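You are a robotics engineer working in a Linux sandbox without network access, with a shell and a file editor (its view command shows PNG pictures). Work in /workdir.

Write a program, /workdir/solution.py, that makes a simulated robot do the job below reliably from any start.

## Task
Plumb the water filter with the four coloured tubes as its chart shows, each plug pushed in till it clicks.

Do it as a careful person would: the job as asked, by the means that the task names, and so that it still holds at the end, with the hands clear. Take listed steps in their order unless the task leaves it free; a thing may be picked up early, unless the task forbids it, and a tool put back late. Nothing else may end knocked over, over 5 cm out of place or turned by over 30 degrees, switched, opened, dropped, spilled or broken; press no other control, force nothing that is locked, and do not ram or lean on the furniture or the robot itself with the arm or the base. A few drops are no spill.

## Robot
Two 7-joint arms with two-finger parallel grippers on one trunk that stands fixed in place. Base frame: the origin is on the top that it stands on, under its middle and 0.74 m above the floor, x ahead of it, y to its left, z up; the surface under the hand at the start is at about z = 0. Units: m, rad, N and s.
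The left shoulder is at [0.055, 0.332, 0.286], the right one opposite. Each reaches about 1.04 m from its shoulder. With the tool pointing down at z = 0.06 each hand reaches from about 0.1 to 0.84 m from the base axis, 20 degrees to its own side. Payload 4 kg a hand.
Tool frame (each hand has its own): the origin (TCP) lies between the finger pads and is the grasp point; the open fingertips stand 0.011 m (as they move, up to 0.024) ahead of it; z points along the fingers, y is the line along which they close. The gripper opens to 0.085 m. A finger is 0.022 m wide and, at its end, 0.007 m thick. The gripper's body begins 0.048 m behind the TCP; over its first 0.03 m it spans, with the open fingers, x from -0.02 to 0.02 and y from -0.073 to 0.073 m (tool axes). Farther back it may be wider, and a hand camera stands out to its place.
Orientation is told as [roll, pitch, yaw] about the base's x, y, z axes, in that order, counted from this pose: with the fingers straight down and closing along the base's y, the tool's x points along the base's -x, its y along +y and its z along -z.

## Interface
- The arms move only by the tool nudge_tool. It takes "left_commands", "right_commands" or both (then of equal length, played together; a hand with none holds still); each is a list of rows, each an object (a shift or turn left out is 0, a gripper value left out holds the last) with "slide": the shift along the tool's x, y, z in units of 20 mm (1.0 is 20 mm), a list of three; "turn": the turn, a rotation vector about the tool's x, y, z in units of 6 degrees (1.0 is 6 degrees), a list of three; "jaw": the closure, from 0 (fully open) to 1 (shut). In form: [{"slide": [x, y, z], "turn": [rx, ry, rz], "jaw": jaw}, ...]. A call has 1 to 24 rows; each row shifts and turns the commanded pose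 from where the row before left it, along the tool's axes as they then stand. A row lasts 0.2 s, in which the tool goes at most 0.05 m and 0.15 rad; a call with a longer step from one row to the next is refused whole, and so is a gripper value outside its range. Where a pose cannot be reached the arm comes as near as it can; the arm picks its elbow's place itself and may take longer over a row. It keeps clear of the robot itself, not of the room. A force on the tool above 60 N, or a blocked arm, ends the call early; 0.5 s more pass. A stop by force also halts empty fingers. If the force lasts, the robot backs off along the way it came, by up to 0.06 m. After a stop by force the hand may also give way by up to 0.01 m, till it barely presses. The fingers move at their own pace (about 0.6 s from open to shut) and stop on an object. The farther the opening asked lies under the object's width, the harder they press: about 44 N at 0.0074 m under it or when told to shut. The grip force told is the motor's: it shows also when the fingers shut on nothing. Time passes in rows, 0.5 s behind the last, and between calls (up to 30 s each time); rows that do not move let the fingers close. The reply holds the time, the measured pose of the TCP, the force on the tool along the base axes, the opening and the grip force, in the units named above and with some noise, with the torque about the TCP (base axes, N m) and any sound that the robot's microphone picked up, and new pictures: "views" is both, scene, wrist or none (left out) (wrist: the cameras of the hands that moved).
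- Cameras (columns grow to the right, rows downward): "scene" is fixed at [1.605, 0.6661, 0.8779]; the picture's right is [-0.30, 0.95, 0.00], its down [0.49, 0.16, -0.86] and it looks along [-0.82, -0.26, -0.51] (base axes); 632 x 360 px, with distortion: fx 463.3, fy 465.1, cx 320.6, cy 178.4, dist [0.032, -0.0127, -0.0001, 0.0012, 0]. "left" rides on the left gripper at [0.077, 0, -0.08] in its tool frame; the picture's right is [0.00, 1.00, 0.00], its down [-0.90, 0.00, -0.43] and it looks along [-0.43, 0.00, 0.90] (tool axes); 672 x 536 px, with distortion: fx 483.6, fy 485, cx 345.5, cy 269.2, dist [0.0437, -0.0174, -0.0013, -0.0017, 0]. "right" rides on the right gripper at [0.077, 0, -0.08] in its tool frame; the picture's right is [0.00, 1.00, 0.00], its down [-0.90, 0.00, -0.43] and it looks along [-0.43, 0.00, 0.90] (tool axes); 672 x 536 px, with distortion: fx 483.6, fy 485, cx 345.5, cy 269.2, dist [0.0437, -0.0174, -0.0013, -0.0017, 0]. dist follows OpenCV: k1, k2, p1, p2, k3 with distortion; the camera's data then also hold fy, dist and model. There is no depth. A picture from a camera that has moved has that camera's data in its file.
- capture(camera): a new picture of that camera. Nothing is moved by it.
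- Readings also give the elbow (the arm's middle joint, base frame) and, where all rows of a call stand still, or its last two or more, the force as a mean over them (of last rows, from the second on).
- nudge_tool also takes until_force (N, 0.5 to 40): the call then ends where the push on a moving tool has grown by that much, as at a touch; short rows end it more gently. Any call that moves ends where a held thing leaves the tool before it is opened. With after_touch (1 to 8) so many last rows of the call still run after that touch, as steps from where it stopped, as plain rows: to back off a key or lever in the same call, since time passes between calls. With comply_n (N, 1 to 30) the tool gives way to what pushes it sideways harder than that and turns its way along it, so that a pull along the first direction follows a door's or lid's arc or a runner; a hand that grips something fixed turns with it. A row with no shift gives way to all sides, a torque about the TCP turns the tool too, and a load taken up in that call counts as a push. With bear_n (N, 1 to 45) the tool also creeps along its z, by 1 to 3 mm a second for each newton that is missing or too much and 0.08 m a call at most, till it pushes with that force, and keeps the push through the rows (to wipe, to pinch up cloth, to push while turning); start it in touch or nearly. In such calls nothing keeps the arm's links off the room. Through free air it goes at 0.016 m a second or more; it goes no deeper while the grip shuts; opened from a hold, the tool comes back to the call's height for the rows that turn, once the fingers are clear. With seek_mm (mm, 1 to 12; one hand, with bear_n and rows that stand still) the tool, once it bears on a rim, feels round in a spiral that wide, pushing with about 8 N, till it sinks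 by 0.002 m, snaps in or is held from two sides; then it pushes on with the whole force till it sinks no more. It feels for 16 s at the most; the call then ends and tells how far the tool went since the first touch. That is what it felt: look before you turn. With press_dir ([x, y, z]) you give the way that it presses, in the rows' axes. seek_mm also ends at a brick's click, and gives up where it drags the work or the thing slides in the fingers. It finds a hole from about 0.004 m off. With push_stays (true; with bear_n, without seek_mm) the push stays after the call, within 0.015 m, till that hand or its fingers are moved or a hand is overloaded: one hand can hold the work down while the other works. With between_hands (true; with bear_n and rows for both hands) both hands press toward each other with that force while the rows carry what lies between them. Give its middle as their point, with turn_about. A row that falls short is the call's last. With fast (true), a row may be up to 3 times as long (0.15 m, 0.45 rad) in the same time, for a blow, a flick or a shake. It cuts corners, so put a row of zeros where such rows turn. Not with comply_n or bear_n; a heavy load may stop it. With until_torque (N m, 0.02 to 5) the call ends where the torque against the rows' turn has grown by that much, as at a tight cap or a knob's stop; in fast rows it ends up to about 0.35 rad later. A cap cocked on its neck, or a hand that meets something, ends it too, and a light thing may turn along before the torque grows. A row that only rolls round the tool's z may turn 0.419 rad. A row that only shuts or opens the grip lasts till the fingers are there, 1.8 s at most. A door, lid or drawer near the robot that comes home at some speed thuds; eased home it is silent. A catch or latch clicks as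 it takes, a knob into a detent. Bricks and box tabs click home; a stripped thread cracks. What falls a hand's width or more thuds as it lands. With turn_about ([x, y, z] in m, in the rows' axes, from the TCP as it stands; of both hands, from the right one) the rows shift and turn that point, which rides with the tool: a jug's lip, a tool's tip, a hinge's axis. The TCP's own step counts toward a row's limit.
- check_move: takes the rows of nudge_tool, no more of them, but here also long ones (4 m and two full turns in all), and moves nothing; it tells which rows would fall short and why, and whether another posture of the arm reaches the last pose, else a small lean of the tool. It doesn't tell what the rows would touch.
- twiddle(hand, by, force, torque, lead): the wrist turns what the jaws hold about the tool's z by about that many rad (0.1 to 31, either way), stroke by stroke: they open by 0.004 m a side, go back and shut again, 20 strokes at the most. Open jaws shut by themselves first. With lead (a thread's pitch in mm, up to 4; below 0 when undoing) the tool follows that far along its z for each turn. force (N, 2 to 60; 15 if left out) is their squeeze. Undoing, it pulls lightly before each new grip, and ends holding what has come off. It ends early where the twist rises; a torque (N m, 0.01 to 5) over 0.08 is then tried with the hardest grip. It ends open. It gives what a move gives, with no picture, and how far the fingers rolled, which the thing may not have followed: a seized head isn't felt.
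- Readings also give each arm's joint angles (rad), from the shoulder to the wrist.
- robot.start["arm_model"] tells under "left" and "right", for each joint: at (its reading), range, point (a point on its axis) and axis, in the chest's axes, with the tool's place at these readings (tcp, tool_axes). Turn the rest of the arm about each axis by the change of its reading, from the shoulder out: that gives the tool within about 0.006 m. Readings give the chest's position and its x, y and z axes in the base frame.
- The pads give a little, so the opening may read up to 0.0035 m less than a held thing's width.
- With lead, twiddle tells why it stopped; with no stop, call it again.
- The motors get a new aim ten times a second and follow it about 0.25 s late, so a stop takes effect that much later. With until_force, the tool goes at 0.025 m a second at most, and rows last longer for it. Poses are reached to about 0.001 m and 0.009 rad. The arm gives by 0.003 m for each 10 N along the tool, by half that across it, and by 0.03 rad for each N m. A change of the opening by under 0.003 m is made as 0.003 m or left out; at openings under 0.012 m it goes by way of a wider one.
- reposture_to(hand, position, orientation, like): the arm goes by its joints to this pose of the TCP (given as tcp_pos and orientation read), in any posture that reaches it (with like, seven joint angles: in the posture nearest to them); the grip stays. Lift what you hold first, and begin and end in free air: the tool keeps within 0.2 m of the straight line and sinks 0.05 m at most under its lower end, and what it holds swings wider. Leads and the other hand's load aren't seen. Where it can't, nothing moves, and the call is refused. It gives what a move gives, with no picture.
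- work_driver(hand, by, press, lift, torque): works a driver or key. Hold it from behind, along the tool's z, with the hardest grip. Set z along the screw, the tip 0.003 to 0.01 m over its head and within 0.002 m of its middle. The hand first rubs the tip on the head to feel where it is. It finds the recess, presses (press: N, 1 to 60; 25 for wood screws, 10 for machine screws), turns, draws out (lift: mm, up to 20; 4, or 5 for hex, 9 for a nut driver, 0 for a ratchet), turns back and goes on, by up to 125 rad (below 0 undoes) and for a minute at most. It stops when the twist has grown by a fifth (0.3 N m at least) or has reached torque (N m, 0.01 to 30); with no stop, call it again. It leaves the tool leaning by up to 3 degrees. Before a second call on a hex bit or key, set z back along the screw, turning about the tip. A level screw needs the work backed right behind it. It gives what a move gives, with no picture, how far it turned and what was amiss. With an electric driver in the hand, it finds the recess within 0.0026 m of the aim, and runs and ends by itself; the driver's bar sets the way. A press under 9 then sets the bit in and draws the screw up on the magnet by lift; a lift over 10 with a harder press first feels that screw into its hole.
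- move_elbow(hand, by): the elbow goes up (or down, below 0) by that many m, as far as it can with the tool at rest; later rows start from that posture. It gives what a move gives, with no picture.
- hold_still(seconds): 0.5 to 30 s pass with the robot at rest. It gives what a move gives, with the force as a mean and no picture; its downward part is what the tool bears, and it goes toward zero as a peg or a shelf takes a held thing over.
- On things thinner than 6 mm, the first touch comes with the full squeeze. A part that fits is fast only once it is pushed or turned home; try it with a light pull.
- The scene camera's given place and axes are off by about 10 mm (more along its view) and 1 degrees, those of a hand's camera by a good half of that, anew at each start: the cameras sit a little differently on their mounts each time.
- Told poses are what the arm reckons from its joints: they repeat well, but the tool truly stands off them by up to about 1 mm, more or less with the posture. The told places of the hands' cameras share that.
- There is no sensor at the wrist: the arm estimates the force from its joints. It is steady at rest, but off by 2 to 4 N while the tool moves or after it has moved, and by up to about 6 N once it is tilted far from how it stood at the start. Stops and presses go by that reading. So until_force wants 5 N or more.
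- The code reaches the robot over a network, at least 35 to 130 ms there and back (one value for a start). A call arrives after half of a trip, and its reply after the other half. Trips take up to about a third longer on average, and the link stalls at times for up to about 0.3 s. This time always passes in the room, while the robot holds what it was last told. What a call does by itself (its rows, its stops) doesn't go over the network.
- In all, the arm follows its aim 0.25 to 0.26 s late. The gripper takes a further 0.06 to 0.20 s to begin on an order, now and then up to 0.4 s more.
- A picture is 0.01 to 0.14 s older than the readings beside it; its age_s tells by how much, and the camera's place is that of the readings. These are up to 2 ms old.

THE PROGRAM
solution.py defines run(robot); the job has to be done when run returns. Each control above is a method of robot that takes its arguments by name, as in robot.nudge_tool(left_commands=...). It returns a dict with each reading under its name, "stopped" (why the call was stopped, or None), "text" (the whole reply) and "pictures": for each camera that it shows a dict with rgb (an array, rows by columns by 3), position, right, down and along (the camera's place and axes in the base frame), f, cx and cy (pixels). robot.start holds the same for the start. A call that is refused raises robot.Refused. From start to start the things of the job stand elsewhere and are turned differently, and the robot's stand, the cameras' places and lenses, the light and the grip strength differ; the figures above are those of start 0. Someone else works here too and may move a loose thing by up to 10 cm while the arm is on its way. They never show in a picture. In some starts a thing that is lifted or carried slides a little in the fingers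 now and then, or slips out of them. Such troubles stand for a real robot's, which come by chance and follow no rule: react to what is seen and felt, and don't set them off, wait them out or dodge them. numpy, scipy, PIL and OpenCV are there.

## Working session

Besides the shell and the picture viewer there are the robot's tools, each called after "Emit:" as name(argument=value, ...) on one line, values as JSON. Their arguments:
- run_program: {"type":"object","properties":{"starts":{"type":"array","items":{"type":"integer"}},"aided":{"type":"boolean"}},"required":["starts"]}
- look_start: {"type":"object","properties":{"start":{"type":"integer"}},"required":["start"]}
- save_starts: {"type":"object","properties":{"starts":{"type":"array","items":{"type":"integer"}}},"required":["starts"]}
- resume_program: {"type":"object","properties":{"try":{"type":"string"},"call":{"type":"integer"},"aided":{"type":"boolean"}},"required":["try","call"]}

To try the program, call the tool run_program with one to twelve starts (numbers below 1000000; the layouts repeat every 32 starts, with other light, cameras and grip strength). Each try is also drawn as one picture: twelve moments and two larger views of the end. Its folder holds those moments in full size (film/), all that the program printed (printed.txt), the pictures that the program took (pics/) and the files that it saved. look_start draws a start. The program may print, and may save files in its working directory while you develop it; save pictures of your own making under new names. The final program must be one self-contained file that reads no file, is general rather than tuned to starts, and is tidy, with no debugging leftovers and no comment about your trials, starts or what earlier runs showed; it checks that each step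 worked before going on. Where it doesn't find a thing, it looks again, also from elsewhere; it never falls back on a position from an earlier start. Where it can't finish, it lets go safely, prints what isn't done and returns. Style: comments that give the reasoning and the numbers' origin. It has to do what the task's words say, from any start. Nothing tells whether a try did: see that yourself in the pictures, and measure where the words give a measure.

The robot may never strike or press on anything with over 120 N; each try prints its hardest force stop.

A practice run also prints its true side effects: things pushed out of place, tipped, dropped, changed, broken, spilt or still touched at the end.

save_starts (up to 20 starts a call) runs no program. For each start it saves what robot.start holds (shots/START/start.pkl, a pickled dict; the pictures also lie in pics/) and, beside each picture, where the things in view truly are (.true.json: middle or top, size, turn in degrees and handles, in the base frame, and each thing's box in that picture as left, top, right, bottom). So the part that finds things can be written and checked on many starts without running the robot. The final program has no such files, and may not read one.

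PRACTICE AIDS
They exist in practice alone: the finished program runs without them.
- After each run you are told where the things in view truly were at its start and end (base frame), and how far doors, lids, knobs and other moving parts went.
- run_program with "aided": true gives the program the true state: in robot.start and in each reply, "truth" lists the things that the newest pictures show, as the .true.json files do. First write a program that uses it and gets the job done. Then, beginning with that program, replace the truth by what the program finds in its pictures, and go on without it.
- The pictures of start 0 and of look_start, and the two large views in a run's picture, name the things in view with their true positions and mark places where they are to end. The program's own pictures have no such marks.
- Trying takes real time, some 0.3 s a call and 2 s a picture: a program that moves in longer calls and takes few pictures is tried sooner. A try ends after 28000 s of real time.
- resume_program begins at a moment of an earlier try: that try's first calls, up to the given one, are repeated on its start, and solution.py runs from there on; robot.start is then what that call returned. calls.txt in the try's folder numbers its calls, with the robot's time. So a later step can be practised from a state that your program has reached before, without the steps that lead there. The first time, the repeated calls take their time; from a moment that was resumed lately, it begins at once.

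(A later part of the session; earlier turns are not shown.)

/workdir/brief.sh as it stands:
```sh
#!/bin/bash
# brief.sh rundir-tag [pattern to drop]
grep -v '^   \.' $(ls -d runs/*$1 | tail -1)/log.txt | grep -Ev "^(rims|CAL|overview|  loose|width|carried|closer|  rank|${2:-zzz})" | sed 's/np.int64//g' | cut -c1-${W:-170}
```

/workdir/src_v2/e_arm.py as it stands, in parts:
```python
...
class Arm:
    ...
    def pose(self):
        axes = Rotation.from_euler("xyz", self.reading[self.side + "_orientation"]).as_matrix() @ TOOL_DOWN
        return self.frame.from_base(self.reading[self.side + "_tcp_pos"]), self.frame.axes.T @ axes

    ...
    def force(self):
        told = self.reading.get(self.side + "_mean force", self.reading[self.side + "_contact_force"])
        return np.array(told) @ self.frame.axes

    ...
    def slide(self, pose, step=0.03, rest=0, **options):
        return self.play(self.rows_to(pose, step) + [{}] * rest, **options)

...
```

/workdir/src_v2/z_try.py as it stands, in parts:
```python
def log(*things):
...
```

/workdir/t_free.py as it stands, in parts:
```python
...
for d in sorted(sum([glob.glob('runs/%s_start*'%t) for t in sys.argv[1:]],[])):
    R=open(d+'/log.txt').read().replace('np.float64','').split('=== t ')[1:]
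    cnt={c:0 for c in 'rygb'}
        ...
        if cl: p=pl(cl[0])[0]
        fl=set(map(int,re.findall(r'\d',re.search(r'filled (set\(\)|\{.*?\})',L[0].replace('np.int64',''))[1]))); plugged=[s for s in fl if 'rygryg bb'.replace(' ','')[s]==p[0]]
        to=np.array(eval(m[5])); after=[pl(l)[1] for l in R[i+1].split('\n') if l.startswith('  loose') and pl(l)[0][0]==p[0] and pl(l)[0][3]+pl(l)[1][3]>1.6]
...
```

```bash
cd /workdir && awk '/=== t 122.1/,/=== t 240.7/' runs/028_start126/log.txt | cut -c1-230 | sed 's/np.float64//g' | head -70; ./brief.sh 028_start120 'before|down short|touch|push|$' | sed 's/np.float64//g; s/filled {.*//' | tail -32; ls runs/028_start115 runs/028_start115/film
```

```text
=== t 122.1 filled {7} home 
  loose <r 99.5 32.0 11.0 yaw 37.5 pitch 0.0 m1.01> <r 96.5 31.6 7.4 yaw 36.5 pitch -0.2 m0.96>
  loose <r 54.5 95.0 8.0 yaw 37.5 pitch 0.0 m1.00> <r 54.0 95.0 7.5 yaw 34.4 pitch -2.9 m0.98>
  loose <y 114.5 -242.5 8.0 yaw -22.5 pitch 0.0 m0.99> <y 113.5 -242.4 7.6 yaw -24.4 pitch -1.0 m0.99>
  loose <y 149.0 -170.5 8.0 yaw -22.5 pitch 0.0 m0.99> <y 146.7 -169.6 7.7 yaw -24.2 pitch -1.3 m0.99>
  loose <g 30.5 260.0 5.0 yaw 37.5 pitch 0.0 m0.99> <g 30.0 259.2 4.9 yaw 33.2 pitch -2.3 m1.00>
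  loose <g 78.5 192.5 8.0 yaw 37.5 pitch 0.0 m0.99> <g 76.6 192.0 6.9 yaw 34.8 pitch -0.4 m0.99>
  loose <b 105.5 14.0 11.0 yaw 52.5 pitch 0.0 m1.00> <b 104.7 13.4 8.8 yaw 51.0 pitch -5.2 m0.98>
  rank <b 104.7 13.4 8.8 yaw 51.0 pitch -5.2 m0.98> 6 now 0.00 later 4.84 gap -10.9
next <b 104.7 13.4 8.8 yaw 51.0 pitch -5.2 m0.98> 6
   . 75 t128 rows1 p [120.0, -210.0, 249.6] off [0.2, 0.4, -0.3] [-0.2, 0.1, -0.0] F [0.4, 0.9, -0.6] w 0.024 q [1.17, 0.47, 1.48, 1.9, -0.71, 1.19, 1.34] room 0.085 
   . 76 t130 repost p [120.0, -210.1, 249.2] off [0.2, 0.2, -0.7] [-0.0, 0.1, 0.0] F [0.6, -0.6, -1.3] w 0.024 q [1.18, 0.61, 1.65, 1.9, -0.84, 1.32, 1.48] room 0.087 
   . 77 t131 repost p [120.0, -209.9, 249.8] off [0.3, 0.4, -0.1] [0.1, 0.1, -0.1] F [1.4, 0.1, -0.2] w 0.024 q [1.14, 0.83, 1.85, 1.9, -1.0, 1.56, 1.65] room 0.087 
   . 78 t134 rows10 p [119.7, 31.6, 93.0] off [-0.3, -0.7, -0.2] [-0.3, 0.3, 0.2] F [0.4, -0.6, -0.7] w 0.024 q [0.27, 1.31, 1.42, 0.94, -1.13, 1.83, 0.56] room 0.039 
   . 79 LOOK
closer <b 104.8 13.4 8.4 yaw 50.9 pitch -7.1 m0.97>
FREE gap -6.2

   . 80 t135 rows1 p [119.9, 31.5, 93.2] off [0.1, -0.4, 0.1] [0.1, -0.1, -0.1] F [-0.6, 0.5, 0.1] w 0.024 q [0.28, 1.31, 1.42, 0.94, -1.13, 1.82, 0.57] room 0.040 
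   . 81 t138 repost p [110.6, 7.0, 92.7] off [-9.2, -24.9, -0.4] [22.9, 11.4, 19.8] F [1.8, 1.9, -1.0] w 0.024 q [0.52, 1.11, 1.09, 1.25, -0.59, 1.32, -0.06] room 0.077 
   . 82 t140 repost p [101.1, -17.3, 91.6] off [-9.1, -24.8, -0.7] [16.4, 3.7, -5.7] F [-0.0, 0.7, 0.5] w 0.024 q [0.69, 0.96, 0.86, 1.57, -0.13, 0.87, -0.45] room 0.073 
   . 83 t143 repost p [92.1, -41.8, 90.5] off [-9.2, -24.6, -0.9] [3.3, -15.9, -26.3] F [0.8, -0.3, 1.1] w 0.024 q [0.56, 0.64, 0.6, 2.12, 0.33, 0.05, -0.52] room 0.036 
   . 84 t144 rows1 p [92.2, -41.8, 90.6] off [-0.2, -0.0, 0.1] [0.0, 0.1, -0.0] F [0.7, -0.0, 0.6] w 0.024 q [0.56, 0.64, 0.6, 2.12, 0.33, 0.06, -0.52] room 0.036 
   . 85 LOOK
handle <b 104.8 13.4 8.4 yaw 50.9 pitch -7.1 m0.97> 0.016 ((-20.0), (16.0), False) sink -4.1 gap 2.5
free place [35.1, -17.59, 0.0] [0.0, -0.0, -15.0] cost 0.127 True to [131.34, 0.1, 8.43]
   . 86 t145 rows1 p [92.1, -41.8, 90.5] off [-0.3, 0.0, -0.0] [0.1, 0.1, 0.0] F [0.6, -0.1, 0.7] w 0.024 q [0.56, 0.64, 0.6, 2.12, 0.33, 0.06, -0.52] room 0.036 
   . 87 t149 rows14until_force p [98.1, -6.3, 30.9] off [0.0, 0.1, -0.7] [0.0, 0.2, 0.0] F [2.5, 0.1, 1.5] w 0.024 q [0.44, 0.82, 0.55, 2.05, 0.31, -0.07, -0.52] room 0.036 
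down short -0.6 [2.47, 0.07, 1.5]
   . 88 t150 rows1 p [97.8, -5.9, 33.1] off [-0.3, 0.5, 1.5] [0.2, 0.1, 0.1] F [1.3, 0.5, 2.7] w 0.0124 q [0.45, 0.82, 0.55, 2.05, 0.31, -0.07, -0.52] room 0.037 
width 0.0124
TROUBLE the fingers missed
   . 89 t151 rows1 p [98.3, -6.9, 31.7] off [0.3, -0.5, 0.1] [-0.2, -0.1, 0.0] F [0.9, 1.2, 0.9] w 0.0208 q [0.44, 0.81, 0.54, 2.05, 0.32, -0.07, -0.52] room 0.036 
   . 90 t153 rows5 p [92.0, -42.1, 90.9] off [-0.4, -0.2, 0.4] [-0.2, -0.2, -0.0] F [1.8, 0.9, -0.5] w 0.0208 q [0.55, 0.64, 0.59, 2.12, 0.32, 0.06, -0.5] room 0.036 
   . 91 t155 repost p [92.2, -42.0, 90.6] off [-0.2, -0.2, 0.1] [-0.2, -0.2, -0.0] F [1.6, 2.1, -0.1] w 0.0208 q [0.57, 0.65, 0.63, 2.12, -0.1, 0.05, -0.09] room 0.036 
   . 92 t156 repost p [92.1, -41.9, 90.6] off [-0.3, -0.1, 0.1] [-0.2, -0.1, 0.0] F [1.6, 2.1, 0.0] w 0.0208 q [0.57, 0.65, 0.63, 2.12, -0.1, 0.05, -0.1] room 0.036 
   . 93 t167 rows9until_force p [145.3, -240.1, 240.4] off [0.3, -0.1, 0.4] [0.2, 0.2, 0.1] F [0.1, 0.4, -0.4] w 0.0208 q [0.32, 0.2, 0.09, 1.88, -0.16, 0.88, 0.65] room 0.061 
   . 94 t168 rows1 p [145.0, -239.6, 240.3] off [-0.1, 0.4, 0.1] [-0.2, -0.1, 0.1] F [0.5, 0.8, -0.7] w 0.0848 q [0.31, 0.2, 0.09, 1.88, -0.17, 0.89, 0.66] room 0.061 
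   . 95 LOOK
   . 96 t170 rows5 p [194.9, -119.6, 239.5] off [-0.1, 0.4, -0.5] [-0.2, 0.0, 0.1] F [0.4, 1.3, -0.9] w 0.0848 q [0.15, 0.44, 0.11, 1.53, -0.22, 1.03, 0.84] room 0.059 
   . 97 LOOK
   . 98 t172 repost p [194.9, -119.6, 239.2] off [0.0, 0.1, -0.5] [-0.0, 0.0, -0.0] F [0.1, 0.8, -0.8] w 0.0848 q [0.33, 0.46, 0.38, 1.54, -0.37, 1.05, 0.96] room 0.070 
   . 99 t174 repost p [194.9, -120.1, 239.0] off [-0.1, -0.4, -0.8] [-0.0, -0.1, 0.1] F [0.6, 0.9, -0.7] w 0.0848 q [0.54, 0.5, 0.73, 1.55, -0.55, 1.12, 1.11] room 0.089 
   . 100 t175 repost p [195.4, -120.1, 240.5] off [0.4, -0.3, 0.8] [-0.0, -0.1, 0.1] F [1.0, -1.3, 0.4] w 0.0848 q [0.64, 0.55, 0.9, 1.55, -0.65, 1.17, 1.19] room 0.099 
   . 101 t176 rows3 p [255.0, -79.7, 230.1] off [-0.0, 0.3, 0.1] [-0.1, 0.1, 0.1] F [1.3, 1.1, -0.9] w 0.0848 q [0.68, 0.79, 0.94, 1.19, -0.51, 1.3, 0.95] room 0.097 
   . 102 LOOK
   . 103 t178 rows5 p [135.0, -10.3, 239.1] off [-0.0, -0.3, -0.9] [0.1, 0.0, 0.0] F [0.8, 0.7, 1.0] w 0.0848 q [0.5, 0.54, 0.92, 1.6, -0.62, 0.97, 1.39] room 0.081 
   . 104 LOOK
   . 105 t179 rows4 p [175.4, 100.3, 220.2] off [0.4, 0.3, 0.2] [-0.3, 0.1, 0.1] F [1.2, 0.4, 0.7] w 0.0848 q [0.3, 0.76, 0.84, 1.28, -0.71, 1.01, 1.41] room 0.030 
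   . 106 LOOK
=== t 179.1 filled {7} home 
  loose <r 98.0 33.5 8.0 yaw 37.5 pitch 0.0 m1.01> <r 96.1 32.7 5.8 yaw 35.4 pitch -1.1 m0.98>
  loose <r 51.5 96.5 5.0 yaw 37.5 pitch 0.0 m0.98> <r 53.3 95.3 6.4 yaw 35.0 pitch -2.8 m0.99>
  loose <y 113.0 -242.5 8.0 yaw -22.5 pitch 0.0 m1.00> <y 113.2 -241.9 7.4 yaw -24.6 pitch 0.5 m1.00>
  loose <y 147.5 -169.0 8.0 yaw -22.5 pitch 0.0 m0.99> <y 147.1 -169.3 8.7 yaw -24.5 pitch 0.9 m0.99>
  loose <g 77.0 192.5 8.0 yaw 30.0 pitch 0.0 m1.00> <g 76.9 191.7 8.3 yaw 34.4 pitch -0.5 m1.00>
  loose <g 32.0 261.5 5.0 yaw 37.5 pitch 0.0 m0.99> <g 29.6 259.3 5.5 yaw 32.8 pitch -2.3 m1.00>
  loose <b 107.0 17.0 8.0 yaw 52.5 pitch 0.0 m0.99> <b 106.6 14.4 8.5 yaw 51.0 pitch -5.4 m0.99>
  rank <b 106.6 14.4 8.5 yaw 51.0 pitch -5.4 m0.99> 6 now 0.00 later 4.83 gap -10.9
next <b 106.6 14.4 8.5 yaw 51.0 pitch -5.4 m0.99> 6
   . 107 t186 rows1 p [175.1, 100.0, 220.1] off [-0.1, -0.1, -0.0] [0.1, -0.1, 0.0] F [2.1, 0.0, 0.4] w 0.024 q [0.3, 0.76, 0.84, 1.29, -0.72, 1.0, 1.41] room 0.031 
   . 108 t187 repost p [175.4, 99.8, 219.9] off [0.3, -0.3, -0.2] [0.1, -0.1, 0.0] F [1.4, -0.3, 0.7] w 0.024 q [0.36, 0.82, 1.02, 1.29, -0.86, 1.07, 1.49] room 0.044 
   . 109 t189 repost p [174.9, 100.4, 219.4] off [-0.3, 0.2, -0.7] [-0.1, 0.2, -0.2] F [1.4, 0.3, -0.1] w 0.024 q [0.43, 0.92, 1.25, 1.29, -1.06, 1.2, 1.59] room 0.064 
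   . 110 t191 rows10 p [121.8, 32.6, 93.7] off [0.2, -0.4, 0.5] [-0.1, 0.1, -0.1] F [0.5, 1.8, 0.5] w 0.024 q [0.26, 1.24, 1.25, 0.94, -0.99, 1.74, 0.52] room 0.029 
   . 111 LOOK
closer <b 107.3 14.1 9.7 yaw 51.6 pitch -6.0 m0.99>
FREE gap -3.8

   . 112 t193 rows1 p [121.6, 33.0, 93.6] off [-0.1, 0.2, 0.1] [-0.1, 0.1, -0.2] F [-0.1, 1.6, 0.1] w 0.0139 q [0.26, 1.24, 1.25, 0.93, -0.99, 1.74, 0.52] room 0.029 
   . 113 t194 rows3 p [165.9, 62.1, 93.2] off [-0.1, 0.2, -0.1] [0.1, -0.1, -0.1] F [0.5, -0.1, -0.1] w 0.0139 q [0.34, 1.29, 1.31, 0.83, -0.96, 1.64, 0.31] room 0.053 
=== t 464.8 
next <g 83.1 188.5 8.0 yaw 23.8 pitch 1.0 m1.00> 2
TRAP blue [6, 7, 8, 9, 10]
handle <g 242.3 279.2 3.0 yaw 89.8 pitch 5.5 m0.00> 0.006 ((34.0), (-0.0), True) sink -3.7 gap -1.9
free place [-26.58, -159.56, 0.0] [-0.0, -0.0, 15.0] cost 0.213 False to [52.95, 79.93, 8.0]
TROUBLE the fingers landed on something
=== t 500.3 
next <g 83.8 189.0 7.3 yaw 20.4 pitch -4.2 m1.00> 2
TRAP blue [6, 7, 8, 9, 10]
handle <g 242.2 280.4 3.0 yaw 92.7 pitch 3.9 m0.00> 0.006 ((-34.0), (-2.0), False) sink -4.6 gap 0.2
free place [-26.27, -159.55, 0.0] [0.0, -0.0, 15.0] cost 0.218 False to [57.83, 82.18, 7.35]
TROUBLE the fingers landed on something
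=== t 552.2 
next <g 82.0 188.9 5.8 yaw 24.1 pitch -1.0 m1.00> 2
TRAP blue [6, 7, 8, 9, 10]
handle <g 239.6 281.9 3.0 yaw 90.5 pitch 4.8 m0.00> 0.006 ((34.0), (0.0), True) sink -3.9 gap -0.8
free place [-26.48, -159.51, 0.0] [-0.0, -0.0, 15.0] cost 0.213 False to [52.07, 80.34, 5.83]
=== t 606.4 
next <g 149.0 -45.7 9.7 yaw 66.6 pitch 1.2 m1.00> 2
grip (20, -7, False) sink 0.8 gap -0.5 
=== t 663.5 
next <g 63.0 98.6 8.8 yaw -36.6 pitch 0.7 m1.00> 5
grip (20, 0, False) sink 3.5 gap 3.9 
seated <r 10.7 -214.6 40.1 yaw 0.4 pitch 0.1 m1.00> [-0.76, 0.02, 0.08]
seated <y 11.5 -145.0 40.2 yaw 0.4 pitch -0.1 m1.00> [-0.76, 0.02, 0.08]
seated <g 10.9 -93.7 39.9 yaw 0.2 pitch 0.1 m1.00> [-0.15, 0.39, -0.1]
seated <r 11.1 -26.0 40.3 yaw -0.5 pitch 0.0 m0.99> [-0.19, 0.08, 0.31]
seated <y 11.6 26.1 40.3 yaw -0.3 pitch 0.0 m1.00> [-0.19, 0.08, 0.31]
seated <g 10.8 94.0 40.2 yaw -0.2 pitch 0.1 m1.00> [-0.08, -0.12, 0.18]
seated <b 10.9 145.6 40.2 yaw -0.3 pitch 0.2 m1.00> [-0.08, -0.12, 0.18]
seated <b 10.8 214.7 40.2 yaw -0.1 pitch 0.2 m1.00> [-0.08, -0.12, 0.18]
=== t 712.2 
runs/028_start115:
calls.txt
film
film.png
log.txt
look013.pkl
look015.pkl
look018.pkl
look020.pkl
look022.pkl
look024.pkl
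look028.pkl
look030.pkl
look032.pkl
look034.pkl
look036.pkl
look038.pkl
look041.pkl
look048.pkl
look064.pkl
look066.pkl
look068.pkl
look070.pkl
look072.pkl
look077.pkl
look084.pkl
look102.pkl
look114.pkl
look116.pkl
look118.pkl
look120.pkl
look122.pkl
look125.pkl
look132.pkl
look145.pkl
look147.pkl
look149.pkl
look151.pkl
look153.pkl
look156.pkl
look163.pkl
look175.pkl
look177.pkl
look179.pkl
look181.pkl
look183.pkl
look187.pkl
look190.pkl
look201.pkl
look203.pkl
look205.pkl
look207.pkl
look209.pkl
look212.pkl
look219.pkl
look233.pkl
look235.pkl
look237.pkl
look239.pkl
look241.pkl
look244.pkl
look247.pkl
look258.pkl
look260.pkl
look262.pkl
look264.pkl
look266.pkl
look269.pkl
look272.pkl
look283.pkl
look285.pkl
look287.pkl
look289.pkl
look291.pkl
look294.pkl
look301.pkl
look315.pkl
look317.pkl
look319.pkl
look321.pkl
look323.pkl
look326.pkl
look333.pkl
look348.pkl
look350.pkl
look352.pkl
look354.pkl
look356.pkl
look359.pkl
look362.pkl
look373.pkl
look375.pkl
look377.pkl
look379.pkl
look381.pkl
look386.pkl
look389.pkl
look400.pkl
look402.pkl
look404.pkl
look406.pkl
look408.pkl
look411.pkl
look414.pkl
look425.pkl
look427.pkl
look429.pkl
look431.pkl
look433.pkl
look436.pkl
look439.pkl
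look450.pkl
look452.pkl
look454.pkl
look456.pkl
look458.pkl
look463.pkl
look466.pkl
look477.pkl
look479.pkl
look481.pkl
look483.pkl
look485.pkl
look488.pkl
look491.pkl
look502.pkl
look504.pkl
look506.pkl
look508.pkl
look510.pkl
look516.pkl
look526.pkl
look538.pkl
look540.pkl
look542.pkl
look544.pkl
look546.pkl
pics
printed.txt
solution.py

runs/028_start115/film:
00_0s.png
01_29s.png
02_57s.png
03_102s.png
04_146s.png
05_213s.png
06_274s.png
07_386s.png
08_541s.png
09_711s.png
10_793s.png
11_905s.png
```

```bash
cd /workdir && cat > t_anch.py <<'E'
import re,glob,sys,numpy as np
SY=np.array([-0.215, -0.146, -0.094, -0.026, 0.026, 0.094, 0.146, 0.215])*1000
L={'r':(0,3),'y':(1,4),'g':(2,5),'b':(6,7)}
for d in sorted(sum([glob.glob('runs/%s_*'%a) for a in sys.argv[1:]],[])):
    B=open(d+'/log.txt').read().replace('np.float64','').split('=== t ')[1:]
    for blk,nx in zip(B,B[1:]):
        f=eval(re.search(r'filled (set\(\)|\{.*?\})',blk).group(1)); m=re.search(r'\nnext <(\w) (\S+) (\S+) \S+ yaw (\S+).*> (\d)',blk)
        fp=re.search(r'free place (\[.*?\]) (\[.*?\]) cost (\S+) (\w+) to (\[.*?\])',blk); m2=re.search(r'\nnext <(\w) (\S+) (\S+) \S+ yaw (\S+).*> (\d)',nx)
        if not(m and fp and m2) or 'TROUBLE' in blk or m.group(1)!=m2.group(1): continue
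        c=m.group(1); an=[s for s in L[c] if s in f]
        if not an: continue
        a=an[0]; sg=1 if a==L[c][0] else -1
        T=lambda x,y:(round(x),round(sg*(y-SY[a])))
        p0=T(float(m.group(2)),float(m.group(3))); to=eval(fp.group(5)); p1=T(to[0],to[1]); p2=T(float(m2.group(2)),float(m2.group(3)))
        h=re.search(r'handle <\w (\S+) (\S+)',blk); lever=np.hypot(float(h.group(1))-float(m.group(2)),float(h.group(2))-float(m.group(3)))
        print(d[5:].replace('start',''),c,a,'from',p0,'yaw %.0f'%(-sg*float(m.group(4))),'lever %.0f'%lever,'turn %.0f'%(-sg*eval(fp.group(2))[2]),'aim',p1,'got',p2,'yaw %.0f'%(-sg*float(m2.group(4))),'OK' if '\ngrip' in nx else '--')
E
python t_anch.py 023 027 028 | column -t
```

```text
bash: column: command not found
Exception ignored on flushing sys.stdout:
BrokenPipeError: [Errno 32] Broken pipe
```

```bash
cd /workdir && python t_anch.py 023 027 028
```

```text
023_109 y 1 from (60, 104) yaw 22 lever 155 turn -45 aim (66, 57) got (38, 54) yaw 0 OK
023_111 y 4 from (101, 84) yaw 18 lever 140 turn 0 aim (49, 101) got (91, 141) yaw 46 OK
023_111 g 2 from (161, 258) yaw 73 lever 0 turn -0 aim (119, 181) got (81, 207) yaw 46 OK
023_112 g 5 from (88, 142) yaw 41 lever 38 turn 0 aim (51, 173) got (37, 171) yaw 31 --
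023_112 g 5 from (37, 171) yaw 31 lever 56 turn -45 aim (68, 35) got (27, 60) yaw 3 OK
023_114 y 4 from (86, 131) yaw 35 lever 145 turn 0 aim (70, 155) got (86, 176) yaw 45 OK
023_119 r 0 from (106, 281) yaw 64 lever 198 turn -30 aim (72, 284) got (59, 273) yaw 57 --
023_119 g 5 from (26, 111) yaw -28 lever 143 turn 45 aim (71, 168) got (71, 217) yaw 45 OK
023_121 b 7 from (98, 208) yaw 53 lever 86 turn -30 aim (71, 103) got (54, 82) yaw 19 OK
023_124 b 7 from (132, 198) yaw 62 lever 0 turn -45 aim (121, 216) got (113, 220) yaw 59 OK
023_151 r 0 from (102, 279) yaw 62 lever 199 turn -30 aim (68, 282) got (58, 276) yaw 58 --
023_151 g 5 from (16, 121) yaw -12 lever 154 turn 30 aim (69, 160) got (90, 213) yaw 48 OK
023_97 r 0 from (180, 188) yaw 71 lever 68 turn -30 aim (100, 182) got (82, 179) yaw 46 OK
023_97 g 2 from (143, 243) yaw 64 lever 38 turn -45 aim (128, 187) got (138, 187) yaw 64 OK
027_100 b 7 from (124, 199) yaw 60 lever 0 turn -15 aim (107, 211) got (94, 212) yaw 53 OK
027_101 b 7 from (124, 222) yaw 63 lever 1 turn 0 aim (103, 249) got (85, 207) yaw 48 OK
027_103 r 0 from (142, 190) yaw 65 lever 92 turn -30 aim (124, 165) got (109, 154) yaw 51 OK
027_106 y 4 from (171, 195) yaw 76 lever 79 turn -30 aim (96, 179) got (74, 171) yaw 42 OK
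027_183 r 0 from (122, 293) yaw 62 lever 44 turn -15 aim (88, 289) got (74, 269) yaw 58 --
027_183 r 0 from (74, 269) yaw 58 lever 232 turn -45 aim (65, 182) got (39, 150) yaw 38 OK
027_183 g 5 from (24, 124) yaw -14 lever 122 turn 45 aim (49, 176) got (52, 220) yaw 39 --
027_183 g 5 from (52, 220) yaw 39 lever 38 turn -45 aim (54, 178) got (61, 198) yaw 39 OK
027_98 b 7 from (102, 209) yaw 53 lever 80 turn -45 aim (56, 162) got (52, 172) yaw 34 OK
027_99 g 2 from (77, 174) yaw 43 lever 56 turn -15 aim (55, 168) got (42, 160) yaw 30 OK
028_115 r 0 from (107, 245) yaw 57 lever 152 turn -45 aim (68, 159) got (79, 203) yaw 55 --
028_115 r 0 from (79, 203) yaw 55 lever 145 turn -45 aim (59, 131) got (36, 121) yaw 18 OK
028_115 g 5 from (28, 66) yaw -5 lever 117 turn -30 aim (73, 38) got (89, 125) yaw 32 --
028_115 g 5 from (89, 125) yaw 32 lever 80 turn -45 aim (111, 35) got (89, 90) yaw 27 --
028_115 g 5 from (89, 90) yaw 27 lever 50 turn -45 aim (103, 38) got (55, 62) yaw 5 --
028_115 g 5 from (55, 62) yaw 5 lever 62 turn 0 aim (112, 32) got (112, 102) yaw 40 --
028_115 g 5 from (112, 102) yaw 40 lever 38 turn -45 aim (105, 29) got (42, 64) yaw -2 --
028_115 g 5 from (42, 64) yaw -2 lever 105 turn -30 aim (136, 41) got (168, -35) yaw -115 OK
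028_117 y 1 from (101, 320) yaw 80 lever 68 turn -30 aim (86, 221) got (29, 122) yaw 17 OK
028_125 b 7 from (120, 218) yaw 62 lever 1 turn 0 aim (106, 244) got (96, 227) yaw 56 OK
028_126 b 7 from (107, 201) yaw 51 lever 1 turn -15 aim (142, 201) got (143, 193) yaw 66 --
028_126 b 7 from (143, 193) yaw 66 lever 0 turn -30 aim (113, 231) got (97, 227) yaw 56 OK
028_126 g 2 from (121, 241) yaw 67 lever 50 turn -45 aim (84, 187) got (87, 190) yaw 49 OK
028_127 g 2 from (124, 244) yaw 69 lever 50 turn -45 aim (87, 190) got (90, 191) yaw 50 OK
028_153 b 7 from (98, 209) yaw 52 lever 80 turn -30 aim (71, 95) got (54, 80) yaw 17 OK
028_153 r 0 from (161, 213) yaw 70 lever 103 turn -45 aim (71, 180) got (46, 165) yaw 30 OK
```

```bash
cd /workdir && grep -n 'push\|seated\|=== t\|^next\|before\|touch' runs/028_start139/log.txt | sed 's/np.int64//g; s/np.float64//g; s/filled {.*//' | cut -c1-200 | sed -n '1,200p' | tail -52; cat mkexp.py
```

```text
499:touch depth 7.9 [-7.94, -0.05, -0.56] [1.13, 2.83, 0.0]
505:push ['heard: snap'] ahead 20.0 [13.86, 3.52, 0.4]
521:=== t 588.1 
525:next <g 54.1 155.1 8.0 yaw -13.0 pitch -2.0 m0.99> 2
558:=== t 640.9 
563:next <g 165.8 31.6 8.7 yaw -20.6 pitch -4.7 m1.00> 2
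579:before <g 44.0 -93.6 39.6 yaw 0.1 pitch 0.1 m0.00> seen <g 44.2 -94.2 39.0 yaw 0.5 pitch 3.8 m0.86> shift [-0.0, -0.77, -0.09]
582:touch depth 8.0 [-8.04, 0.01, -0.55] [-1.84, 0.43, -0.1]
592:push [] ahead 20.9 [24.54, 3.02, -9.5]
599:seated <g 15.1 -94.5 39.9 yaw -0.2 pitch 0.4 m0.99> [-0.41, -0.15, -0.17]
612:push [] ahead 15.3 [23.76, 3.09, -7.9]
627:=== t 718.0 
631:seated <g 14.8 -94.9 40.2 yaw -0.2 pitch 0.4 m0.99> [-0.79, -0.56, 0.11]
644:push [] ahead 14.5 [24.75, 3.23, -7.1]
659:=== t 755.3 
663:seated <g 15.2 -94.5 39.9 yaw -0.2 pitch 0.4 m0.99> [-0.37, -0.15, -0.19]
676:push [] ahead 15.0 [23.69, 3.02, -7.0]
691:=== t 792.3 
695:seated <g 14.8 -94.5 39.8 yaw -0.1 pitch 0.3 m0.99> [-0.8, -0.17, -0.27]
708:push [] ahead 13.3 [24.4, 3.58, -8.7]
723:=== t 829.0 
727:seated <g 15.1 -94.4 39.8 yaw -0.1 pitch 0.4 m0.99> [-0.49, -0.17, -0.28]
740:push [] ahead 13.6 [23.34, 2.38, -7.6]
755:=== t 865.4 
759:seated <g 15.2 -94.3 40.0 yaw -0.1 pitch 0.4 m0.99> [-0.37, 0.05, -0.0]
772:push [] ahead 14.9 [24.75, 1.96, -6.8]
787:=== t 901.0 
791:seated <g 15.2 -94.5 40.0 yaw -0.2 pitch 0.4 m0.99> [-0.35, -0.12, -0.09]
804:push [] ahead 13.6 [23.97, 2.88, -9.0]
819:=== t 938.9 
823:seated <g 15.3 -94.4 39.9 yaw -0.2 pitch 0.4 m0.99> [-0.26, 0.0, -0.19]
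836:push [] ahead 13.9 [25.04, 3.65, -8.4]
851:=== t 974.7 
855:seated <g 15.2 -94.1 40.0 yaw 0.0 pitch 0.3 m0.98> [-0.53, 0.03, 0.0]
868:push [] ahead 14.2 [24.11, 1.75, -8.9]
883:=== t 1010.8 
887:seated <g 15.2 -94.7 39.6 yaw -0.2 pitch 0.3 m0.99> [-0.44, -0.44, -0.39]
898:push ['heard: snap'] ahead 17.8 [20.72, 0.19, 10.0]
913:=== t 1044.6 
916:next <g 155.0 102.6 7.0 yaw -71.3 pitch -2.1 m1.00> 5
932:before <g 44.2 93.8 40.0 yaw 0.1 pitch -0.0 m0.00> seen <g 43.9 93.7 38.2 yaw 0.1 pitch 0.3 m0.83> shift [-0.31, -0.11, -0.47]
935:touch depth 8.7 [-8.74, -0.11, -0.37] [-1.7, 0.99, -1.2]
942:push ['heard: snap'] ahead 24.0 [16.69, 3.24, 1.5]
957:seated <r 10.9 -213.7 40.3 yaw 1.6 pitch 0.0 m0.99> [-0.8, 0.28, 0.26]
958:seated <y 11.2 -145.5 40.3 yaw 0.2 pitch -0.0 m1.00> [-0.8, 0.28, 0.26]
959:seated <g 10.3 -93.6 40.2 yaw 0.2 pitch -0.0 m0.99> [-0.83, 0.5, 0.12]
960:seated <r 11.1 -24.5 40.1 yaw 1.9 pitch 0.1 m0.97> [-0.36, -0.0, 0.15]
961:seated <y 11.8 25.3 40.1 yaw -0.6 pitch 0.1 m0.99> [-0.36, -0.0, 0.15]
962:seated <g 10.6 94.2 39.9 yaw -0.2 pitch 0.0 m1.00> [0.02, 0.22, -0.11]
963:seated <b 11.0 145.2 39.9 yaw -1.5 pitch 0.3 m0.98> [0.02, 0.22, -0.11]
964:seated <b 11.5 214.4 39.8 yaw -0.8 pitch 0.4 m0.99> [0.02, 0.22, -0.11]
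965:=== t 1094.4 
# builds a resumed experiment: python mkexp.py run_dir body.py
import sys,pickle,glob,re
import numpy as np
d,body=sys.argv[1:3]
n=int(d.split('start')[-1])
src=''.join(open(f).read() for f in sorted(glob.glob('src/[a-y]_*.py')))
z=open('src/z_try.py').read(); z=z[:z.index('def run(')]
st=pickle.load(open(f'shots/{n}/start.pkl','rb')) if glob.glob(f'shots/{n}/start.pkl') else pickle.load(open(d+'/start.pkl','rb'))
_,fr,mount,_,_=pickle.load(open(sorted(glob.glob(d+'/look*.pkl'))[-1],'rb'))
side='left' if fr[1]>0 else 'right'
extra={k:st[k] for k in('arm_model','chest position','chest axes')}
open('solution.py','w').write(src+z+f'''
def run(robot):
    spy()
    for k,v in {extra!r}.items():
        if k not in robot.start: robot.start[k]=v
    arm=Arm(robot,{side!r}); arm.set_frame(Frame(*{fr.tolist()})); arm.mount=np.array({mount.tolist()})
'''+''.join('    '+l for l in open(body)))
```

```bash
cd /workdir && cat > t_push.py <<'E'
import re,glob,sys,collections,numpy as np
n=collections.Counter(); F=[]
for d in sorted(sum([glob.glob('runs/%s_*'%a) for a in sys.argv[1:]],[])):
    L=open(d+'/log.txt').read().splitlines(); sock=None
    for i,l in enumerate(L):
        m=re.match(r'next <(\w).*> (\d)',l)
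        if m: sock=m.group(1)+m.group(2)
        if l.startswith('push'):
            k=0
            while L[i-1-k].startswith('   .') and 'rows' in L[i-1-k] and 'until' not in L[i-1-k] and 'bear' not in L[i-1-k] and k<30: k+=1
            ok='snap' in l
            n[(ok,k)]+=1
            fs=[eval(re.search(r' F (\[.*?\])',x).group(1)) for x in L[i-k:i]]
            if not ok: print(d[5:],sock,k,fs[-5:])
            else: F.append(max(f[0] for f in fs))
print(sorted(n.items())); print(np.percentile(F,[0,10,50,90,99,100]))
E
python t_push.py 023 027 028
```

```text
023_start151 r3 8 [[22.2, -0.2, 2.2], [23.2, -0.6, 7.0], [12.4, -0.5, 4.6], [18.7, 3.5, -10.2], [22.5, 4.4, -17.9]]
028_start110 g5 7 [[20.5, -5.8, 5.3], [23.4, -7.8, 12.7], [24.5, -9.5, 13.9], [21.4, -5.3, 3.8], [21.9, -4.2, -3.4]]
028_start115 b6 10 [[22.0, 5.2, -4.4], [23.3, 4.7, 0.3], [21.4, 1.0, 4.8], [24.7, 6.6, -6.7], [24.9, 8.6, -12.7]]
028_start139 b7 9 [[20.7, 4.8, 0.6], [22.3, 2.7, 1.7], [21.4, 1.0, 4.9], [23.4, 7.0, -4.5], [24.6, 9.3, -8.8]]
028_start139 g2 9 [[23.7, 1.9, 1.5], [23.3, 0.0, 7.5], [22.1, -1.2, 10.9], [25.7, 3.3, -2.5], [24.5, 3.0, -9.5]]
028_start139 g2 7 [[21.3, 3.0, -0.6], [22.1, 0.5, 6.2], [22.3, -2.1, 9.9], [25.4, 3.9, -1.5], [23.8, 3.1, -7.9]]
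028_start139 g2 7 [[21.1, 2.2, 1.4], [22.8, 0.6, 8.1], [23.7, -0.4, 11.7], [24.7, 4.4, -1.3], [24.8, 3.2, -7.1]]
028_start139 g2 7 [[19.0, 0.3, 1.2], [24.3, -0.6, 6.6], [23.3, -1.4, 10.4], [25.0, 0.2, 0.6], [23.7, 3.0, -7.0]]
028_start139 g2 7 [[22.6, 0.7, 2.0], [20.2, 0.5, 6.0], [24.3, -0.9, 11.1], [26.9, 0.5, -0.1], [24.4, 3.6, -8.7]]
028_start139 g2 7 [[20.6, -1.0, 1.9], [22.3, -0.3, 8.0], [24.5, -1.4, 12.0], [26.1, 1.7, -1.0], [23.3, 2.4, -7.6]]
028_start139 g2 7 [[20.6, 0.5, -0.7], [21.8, -0.9, 6.6], [24.0, -2.8, 8.9], [25.2, 0.5, -0.3], [24.8, 2.0, -6.8]]
028_start139 g2 7 [[22.6, 1.5, 1.3], [24.2, -0.9, 8.5], [22.4, -0.8, 12.5], [24.5, 1.1, -0.9], [24.0, 2.9, -9.0]]
028_start139 g2 7 [[22.1, 1.9, 1.7], [21.1, 0.8, 6.3], [24.0, 0.5, 11.4], [25.8, 3.4, -0.3], [25.0, 3.7, -8.4]]
028_start139 g2 7 [[22.9, 1.4, 2.7], [21.1, 0.2, 7.7], [24.5, -2.4, 10.8], [24.1, 0.0, -0.5], [24.1, 1.7, -8.9]]
[((False, 7), 10), ((False, 8), 1), ((False, 9), 2), ((False, 10), 1), ((True, 3), 21), ((True, 4), 77), ((True, 5), 86), ((True, 6), 56), ((True, 7), 30), ((True, 8), 12), ((True, 9), 6)]
[ 9.7   12.9   17.05  22.3   24.239 27.9  ]
```

```bash
cd /workdir && sed -n '627,660p' runs/028_start139/log.txt | sed 's/np.int64//g; s/np.float64//g' | cut -c1-210; grep -n . runs/028_start139/calls.txt | sed -n '415,425p' | cut -c1-160; ls shots | head -50; ls runs/028_start139/pics | head -3; cat e1.py
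```

```text
=== t 718.0 filled {0, 1, 2, 3, 4, 6, 7} home {0, 1, 3, 4, 6, 7}
   . 424 t720 rows1 p [149.6, 130.3, 230.6] off [-0.4, 0.3, 0.7] [-0.0, 0.0, 0.1] F [0.9, 0.8, -0.4] w 0.0244 q [0.38, 1.1, 1.6, 1.23, -1.37, 1.48, 1.7] room 0.062 
   . 425 t724 rows10 p [35.0, -93.2, 93.5] off [-0.2, 0.8, -0.6] [-0.1, -0.2, 0.0] F [0.2, 1.5, 0.5] w 0.0244 q [0.76, 1.34, 1.64, 1.68, -0.99, 1.57, 1.72] room 0.041 
   . 426 LOOK
seated <g 14.8 -94.9 40.2 yaw -0.2 pitch 0.4 m0.99> [-0.79, -0.56, 0.11]
   . 427 t725 rows1 p [37.0, -95.2, 94.1] off [0.1, -0.2, -0.0] [0.1, -0.1, 0.2] F [0.0, 1.4, -1.0] w 0.0244 q [0.77, 1.34, 1.65, 1.67, -0.98, 1.57, 1.71] room 0.043 
   . 428 t727 rows8until_force p [23.1, -95.2, 57.1] off [0.2, -0.3, 0.5] [-0.0, -0.2, 0.2] F [1.4, -0.1, 1.9] w 0.0244 q [0.76, 1.4, 1.61, 1.73, -1.05, 1.52, 1.75] room 0.030 
down short 0.5 [1.41, -0.14, 1.9]
   . 429 t728 rows1 p [22.7, -94.5, 57.4] off [-0.2, 0.4, 0.8] [0.1, -0.1, -0.2] F [0.8, 1.2, 1.8] w 0.0155 q [0.76, 1.4, 1.61, 1.74, -1.05, 1.51, 1.76] room 0.030 
width 0.0155
   . 430 t729 rows2 p [22.6, -94.5, 57.6] off [3.9, 0.0, 1.2] [0.1, -0.4, -0.4] F [7.6, 1.3, 1.5] w 0.0155 q [0.76, 1.4, 1.61, 1.74, -1.05, 1.51, 1.77] room 0.028 
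   . 431 t730 rows2 p [22.4, -94.6, 57.8] off [7.7, -0.1, 1.4] [0.1, -0.9, -0.6] F [16.0, 1.7, -0.2] w 0.0155 q [0.76, 1.39, 1.61, 1.75, -1.06, 1.5, 1.78] room 0.027 
   . 432 t731 rows2 p [22.2, -94.7, 57.9] off [11.5, -0.2, 1.5] [0.1, -1.2, -0.7] F [21.1, 2.2, 1.4] w 0.0155 q [0.76, 1.39, 1.61, 1.75, -1.06, 1.5, 1.78] room 0.027 
   . 433 t732 rows1 p [21.6, -94.5, 57.4] off [12.5, 0.0, 4.4] [0.3, -1.1, -0.7] F [22.8, 0.6, 8.1] w 0.0155 q [0.77, 1.4, 1.61, 1.74, -1.05, 1.5, 1.77] room 0.028 
   . 434 t733 rows2 p [22.1, -94.5, 56.7] off [13.2, -0.1, 6.6] [-0.1, -1.0, -0.6] F [23.7, -0.4, 11.7] w 0.0155 q [0.77, 1.41, 1.61, 1.71, -1.03, 1.52, 1.74] room 0.032 
   . 435 t734 rows2 p [21.0, -94.8, 57.9] off [13.2, -0.3, 0.5] [0.4, -1.1, -0.8] F [24.7, 4.4, -1.3] w 0.0155 q [0.76, 1.4, 1.62, 1.76, -1.06, 1.5, 1.79] room 0.026 
   . 436 t735 rows2 p [19.7, -94.7, 58.6] off [12.4, -0.2, -3.0] [0.2, -1.0, -0.7] F [24.8, 3.2, -7.1] w 0.0155 q [0.75, 1.37, 1.61, 1.8, -1.09, 1.48, 1.83] room 0.019 
push [] ahead 14.5 [24.75, 3.23, -7.1]
   . 437 t736 rows3 p [19.7, -94.6, 58.5] off [0.1, 0.1, -0.1] [0.0, 0.3, 0.1] F [1.8, 0.9, 0.2] w 0.0155 q [0.75, 1.36, 1.6, 1.79, -1.08, 1.48, 1.82] room 0.021 
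   . 438 t737 rows1 p [19.5, -94.3, 58.9] off [-0.2, 0.4, 0.3] [0.1, 0.3, 0.2] F [0.9, 1.9, 0.2] w 0.0337 q [0.75, 1.36, 1.6, 1.79, -1.08, 1.48, 1.82] room 0.019 
   . 439 t738 rows3 p [30.1, -95.3, 97.3] off [-0.8, -0.3, 0.3] [0.1, 0.2, 0.1] F [-1.3, 0.3, -0.6] w 0.0337 q [0.76, 1.31, 1.66, 1.74, -1.02, 1.54, 1.79] room 0.030 
   . 440 t747 rows8until_force p [119.8, -209.8, 249.3] off [-0.2, 0.2, -0.7] [-0.2, 0.1, -0.1] F [0.6, 1.4, 0.3] w 0.0337 q [1.1, 0.94, 1.94, 1.9, -1.06, 1.69, 1.72] room 0.081 
   . 441 t748 rows1 p [119.9, -209.8, 249.4] off [0.0, 0.1, -0.2] [-0.1, 0.1, -0.1] F [0.5, 1.4, 0.4] w 0.0851 q [1.1, 0.93, 1.94, 1.9, -1.06, 1.69, 1.71] room 0.081 
   . 442 LOOK
   . 443 t751 rows5 p [169.7, -91.1, 250.9] off [-0.3, -1.1, 0.9] [0.0, 0.1, -0.1] F [0.8, 0.8, -0.6] w 0.0851 q [0.75, 0.98, 1.72, 1.53, -1.19, 1.73, 1.62] room 0.070 
   . 444 LOOK
   . 445 t752 rows3 p [229.2, -50.0, 240.0] off [-0.8, 0.0, 0.0] [-0.0, 0.3, 0.2] F [0.6, 0.5, -0.3] w 0.0851 q [0.74, 1.14, 1.74, 1.19, -1.17, 1.71, 1.34] room 0.076 
   . 446 LOOK
   . 447 t754 rows5 p [110.1, 19.6, 250.0] off [0.1, -0.4, 0.0] [0.0, -0.5, -0.2] F [-0.4, -0.8, -0.4] w 0.0851 q [0.59, 1.0, 1.72, 1.56, -1.25, 1.56, 1.84] room 0.072 
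   . 448 LOOK
   . 449 t755 rows4 p [149.6, 130.2, 230.0] off [-0.4, 0.2, 0.0] [-0.1, 0.3, 0.2] F [1.0, 0.1, -1.0] w 0.0851 q [0.38, 1.12, 1.62, 1.23, -1.39, 1.5, 1.7] room 0.062 
   . 450 LOOK
=== t 755.3 filled {0, 1, 2, 3, 4, 6, 7} home {0, 1, 3, 4, 6, 7}
   . 451 t758 rows1 p [149.6, 129.7, 230.3] off [-0.1, -0.4, 0.3] [0.1, 0.0, 0.0] F [0.6, 0.2, -0.1] w 0.0244 q [0.39, 1.11, 1.62, 1.23, -1.39, 1.49, 1.7] room 0.063 
415:415 710.2 s nudge_tool
416:416 710.3 s capture
417:417 712.0 s nudge_tool
418:418 712.1 s capture
419:419 713.4 s nudge_tool
420:420 713.5 s capture
421:421 715.8 s nudge_tool
422:422 715.9 s capture
423:423 718.0 s nudge_tool
424:424 718.1 s capture
425:425 720.3 s nudge_tool
0
1
10
107
109
11
119
12
123
13
14
15
16
17
18
19
2
20
21
22
23
24
25
26
27
28
29
3
30
31
32
33
34
35
36
37
38
39
4
40
41
42
43
44
45
46
47
48
49
5
000_left.json
000_left.png
000_right.json
def both():
    robot.capture(camera='left'); robot.capture(camera='scene')
both()
print(arm.force)
set_down(arm) if False else None
arm.holding=True
arm.slide(raised(arm.aim, 0.009), 0.005, until_force=6); both(); print(arm.force)
arm.open_to(0.034); both(); print(arm.force)
arm.holding=False
arm.slide(drawn_back(arm.aim), 0.015); both(); print(arm.force)
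arm.open_to(0.085); both(); print(arm.force)
```

Emit:
save_starts(starts=[139])

```text
shots/139: start.pkl, pics/000_scene.true.json, pics/000_right.true.json, pics/000_left.true.json
```

```bash
cd /workdir && sed -n '428,432p' runs/028_start139/calls.txt && cat > e1.py <<'E'
robot.capture(camera='left'); robot.capture(camera='scene')
p,A=arm.pose
print(arm.width, 1000*p)
for k in range(1,12):
    arm.slide((p-0.002*k*X-0.001*Z,A),0.004,rest=2)
    print(k,(1000*(arm.pose[0]-p)).round(1),arm.force.round(1),arm.heard)
    if arm.heard or arm.force[0]>42: break
robot.capture(camera='left')
arm.slide(arm.pose,0.005)
E
python mkexp.py runs/028_start139 e1.py
```

```text
428 724.7 s nudge_tool
429 726.9 s nudge_tool
430 728.0 s nudge_tool
431 729.0 s nudge_tool
432 730.0 s nudge_tool
```

Emit:
resume_program(try="028_start139", call=430)

```text
start 139: the program ran to its end; ended at 743 s after 15 calls; force stops 0; side effects: green tube a is still touched; yellow tube is still touched; picture: runs/030_start139/film.png
truly, at the start (base frame, m): red tube middle [0.672, 0.386, 0.006]; red tube plug middle [0.579, 0.461, 0.008], turned 32.0 degrees; red tube plug middle [0.647, 0.503, 0.008], turned 32.0 degrees; yellow tube middle [0.508, 0.208, 0.004]; yellow tube plug middle [0.404, 0.266, 0.008], turned 41.0 degrees; yellow tube plug middle [0.464, 0.319, 0.008], turned 41.0 degrees; green tube middle [0.762, 0.473, 0.004]; green tube plug middle [0.666, 0.546, 0.008], turned 33.0 degrees; green tube plug middle [0.733, 0.59, 0.008], turned 33.0 degrees; blue tube middle [0.694, 0.313, 0.004]; blue tube plug middle [0.586, 0.366, 0.008], turned 44.0 degrees; blue tube plug middle [0.644, 0.422, 0.008], turned 44.0 degrees
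truly, at the end (base frame, m): red tube middle [0.526, 0.361, 0.042]; red tube plug middle [0.509, 0.449, 0.04], turned -132.0 degrees; red tube plug middle [0.375, 0.315, 0.04], turned -133.0 degrees; yellow tube middle [0.499, 0.382, 0.04]; yellow tube plug middle [0.423, 0.363, 0.04], turned 45.0 degrees; yellow tube plug middle [0.544, 0.484, 0.04], turned 43.0 degrees; green tube middle [0.602, 0.324, 0.02]; green tube plug middle [0.463, 0.396, 0.041], turned 44.0 degrees; green tube plug middle [0.712, 0.437, 0.009], turned -27.0 degrees; blue tube middle [0.651, 0.499, 0.04]; blue tube plug middle [0.629, 0.569, 0.04], turned 42.0 degrees; blue tube plug middle [0.679, 0.617, 0.04], turned 43.0 degrees
0.0155 [ 22.7769279  -94.68889235  57.5       ]
1 [-0.1 -0.1  0.1] [4.  1.3 4.2] []
2 [-0.1 -0.1  0.1] [5.7 0.9 4.1] []
3 [-0.2 -0.1  0.2] [9.9 2.7 3.4] []
4 [-0.3 -0.1  0.3] [13.3  2.1  3.2] []
5 [-0.5 -0.2  0.4] [17.6  3.8  2.8] []
6 [-0.4 -0.1  0.6] [21.   3.1  2.5] []
7 [-0.6 -0.1  0.7] [24.9  4.2  1.7] []
8 [-0.6 -0.2  0.8] [26.8  4.6  2.1] []
9 [-0.8 -0.1  0.8] [27.7  2.8  3.2] []
10 [-1.1 -0.2  0.8] [28.2  2.3  4.5] []
11 [-1.1 -0.1  0.8] [28.6  1.3  5.2] []
```

```bash
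cd /workdir && ls runs/030_start139/pics | tail -8; cut -c1-220 runs/030_start139/log.txt; python - <<'E'
from PIL import Image
import glob
fs=sorted(glob.glob('/workdir/runs/030_start139/pics/*.png'))[-3:]
ims=[Image.open(f).convert('RGB') for f in fs]
W=Image.new('RGB',(672*2+20,536+500))
k=0
for f,im in zip(fs,ims):
    if 'scene' in f: W.paste(im.crop((300,60,620,260)).resize((800,500),Image.LANCZOS),(0,536))
    else: W.paste(im.rotate(180),(k*682,0)); k+=1
W.save('/workdir/v/a.png')
E
```

```text
479_left.json
479_left.png
480_scene.json
480_scene.png
492_left.json
492_left.png
   . 1 t729 rows3 p [22.7, -94.8, 57.6] off [1.9, -0.1, 1.1] [-0.1, -0.1, -0.1] F [4.0, 1.3, 4.2] w 0.0155 q [0.76, 1.4, 1.61, 1.74, -1.05, 1.51, 1.76] room 0.029 
   . 2 t730 rows3 p [22.7, -94.8, 57.6] off [3.9, -0.1, 1.1] [-0.1, -0.2, -0.2] F [5.7, 0.9, 4.1] w 0.0155 q [0.76, 1.4, 1.61, 1.74, -1.05, 1.51, 1.77] room 0.029 
   . 3 t732 rows3 p [22.6, -94.8, 57.7] off [5.8, -0.1, 1.2] [0.1, -0.3, -0.3] F [9.9, 2.7, 3.4] w 0.0155 q [0.76, 1.4, 1.61, 1.74, -1.05, 1.51, 1.77] room 0.029 
   . 4 t733 rows3 p [22.5, -94.8, 57.8] off [7.7, -0.1, 1.3] [-0.0, -0.7, -0.4] F [13.3, 2.1, 3.2] w 0.0155 q [0.76, 1.4, 1.61, 1.75, -1.06, 1.5, 1.78] room 0.028 
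   . 5 t734 rows3 p [22.3, -94.9, 57.9] off [9.5, -0.2, 1.4] [0.1, -0.9, -0.6] F [17.6, 3.8, 2.8] w 0.0155 q [0.76, 1.39, 1.61, 1.75, -1.06, 1.5, 1.78] room 0.027 
   . 6 t735 rows3 p [22.4, -94.8, 58.1] off [11.6, -0.1, 1.6] [-0.0, -1.2, -0.6] F [21.0, 3.1, 2.5] w 0.0155 q [0.76, 1.39, 1.61, 1.76, -1.06, 1.5, 1.78] room 0.027 
   . 7 t736 rows3 p [22.2, -94.8, 58.2] off [13.4, -0.1, 1.7] [0.1, -1.3, -0.7] F [24.9, 4.2, 1.7] w 0.0155 q [0.76, 1.39, 1.61, 1.76, -1.06, 1.49, 1.79] room 0.026 
   . 8 t738 rows3 p [22.1, -94.9, 58.3] off [15.4, -0.2, 1.8] [0.1, -1.5, -0.9] F [26.8, 4.6, 2.1] w 0.0155 q [0.76, 1.38, 1.61, 1.76, -1.06, 1.49, 1.79] room 0.026 
   . 9 t739 rows3 p [21.9, -94.8, 58.3] off [17.2, -0.1, 1.8] [0.0, -1.8, -0.8] F [27.7, 2.8, 3.2] w 0.0155 q [0.76, 1.38, 1.61, 1.77, -1.06, 1.49, 1.8] room 0.026 
   . 10 t740 rows3 p [21.7, -94.9, 58.3] off [18.9, -0.2, 1.8] [0.2, -2.2, -0.8] F [28.2, 2.3, 4.5] w 0.0155 q [0.76, 1.38, 1.61, 1.77, -1.07, 1.49, 1.8] room 0.024 
   . 11 t741 rows3 p [21.6, -94.8, 58.3] off [20.9, -0.1, 1.8] [0.1, -2.3, -0.7] F [28.6, 1.3, 5.2] w 0.0155 q [0.76, 1.38, 1.61, 1.78, -1.07, 1.49, 1.81] room 0.024 
   . 12 t743 rows5 p [21.2, -94.7, 58.2] off [-0.4, 0.1, -0.1] [0.1, 0.4, 0.3] F [2.1, 4.3, -0.3] w 0.0155 q [0.76, 1.38, 1.61, 1.77, -1.07, 1.49, 1.8] room 0.025 
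```

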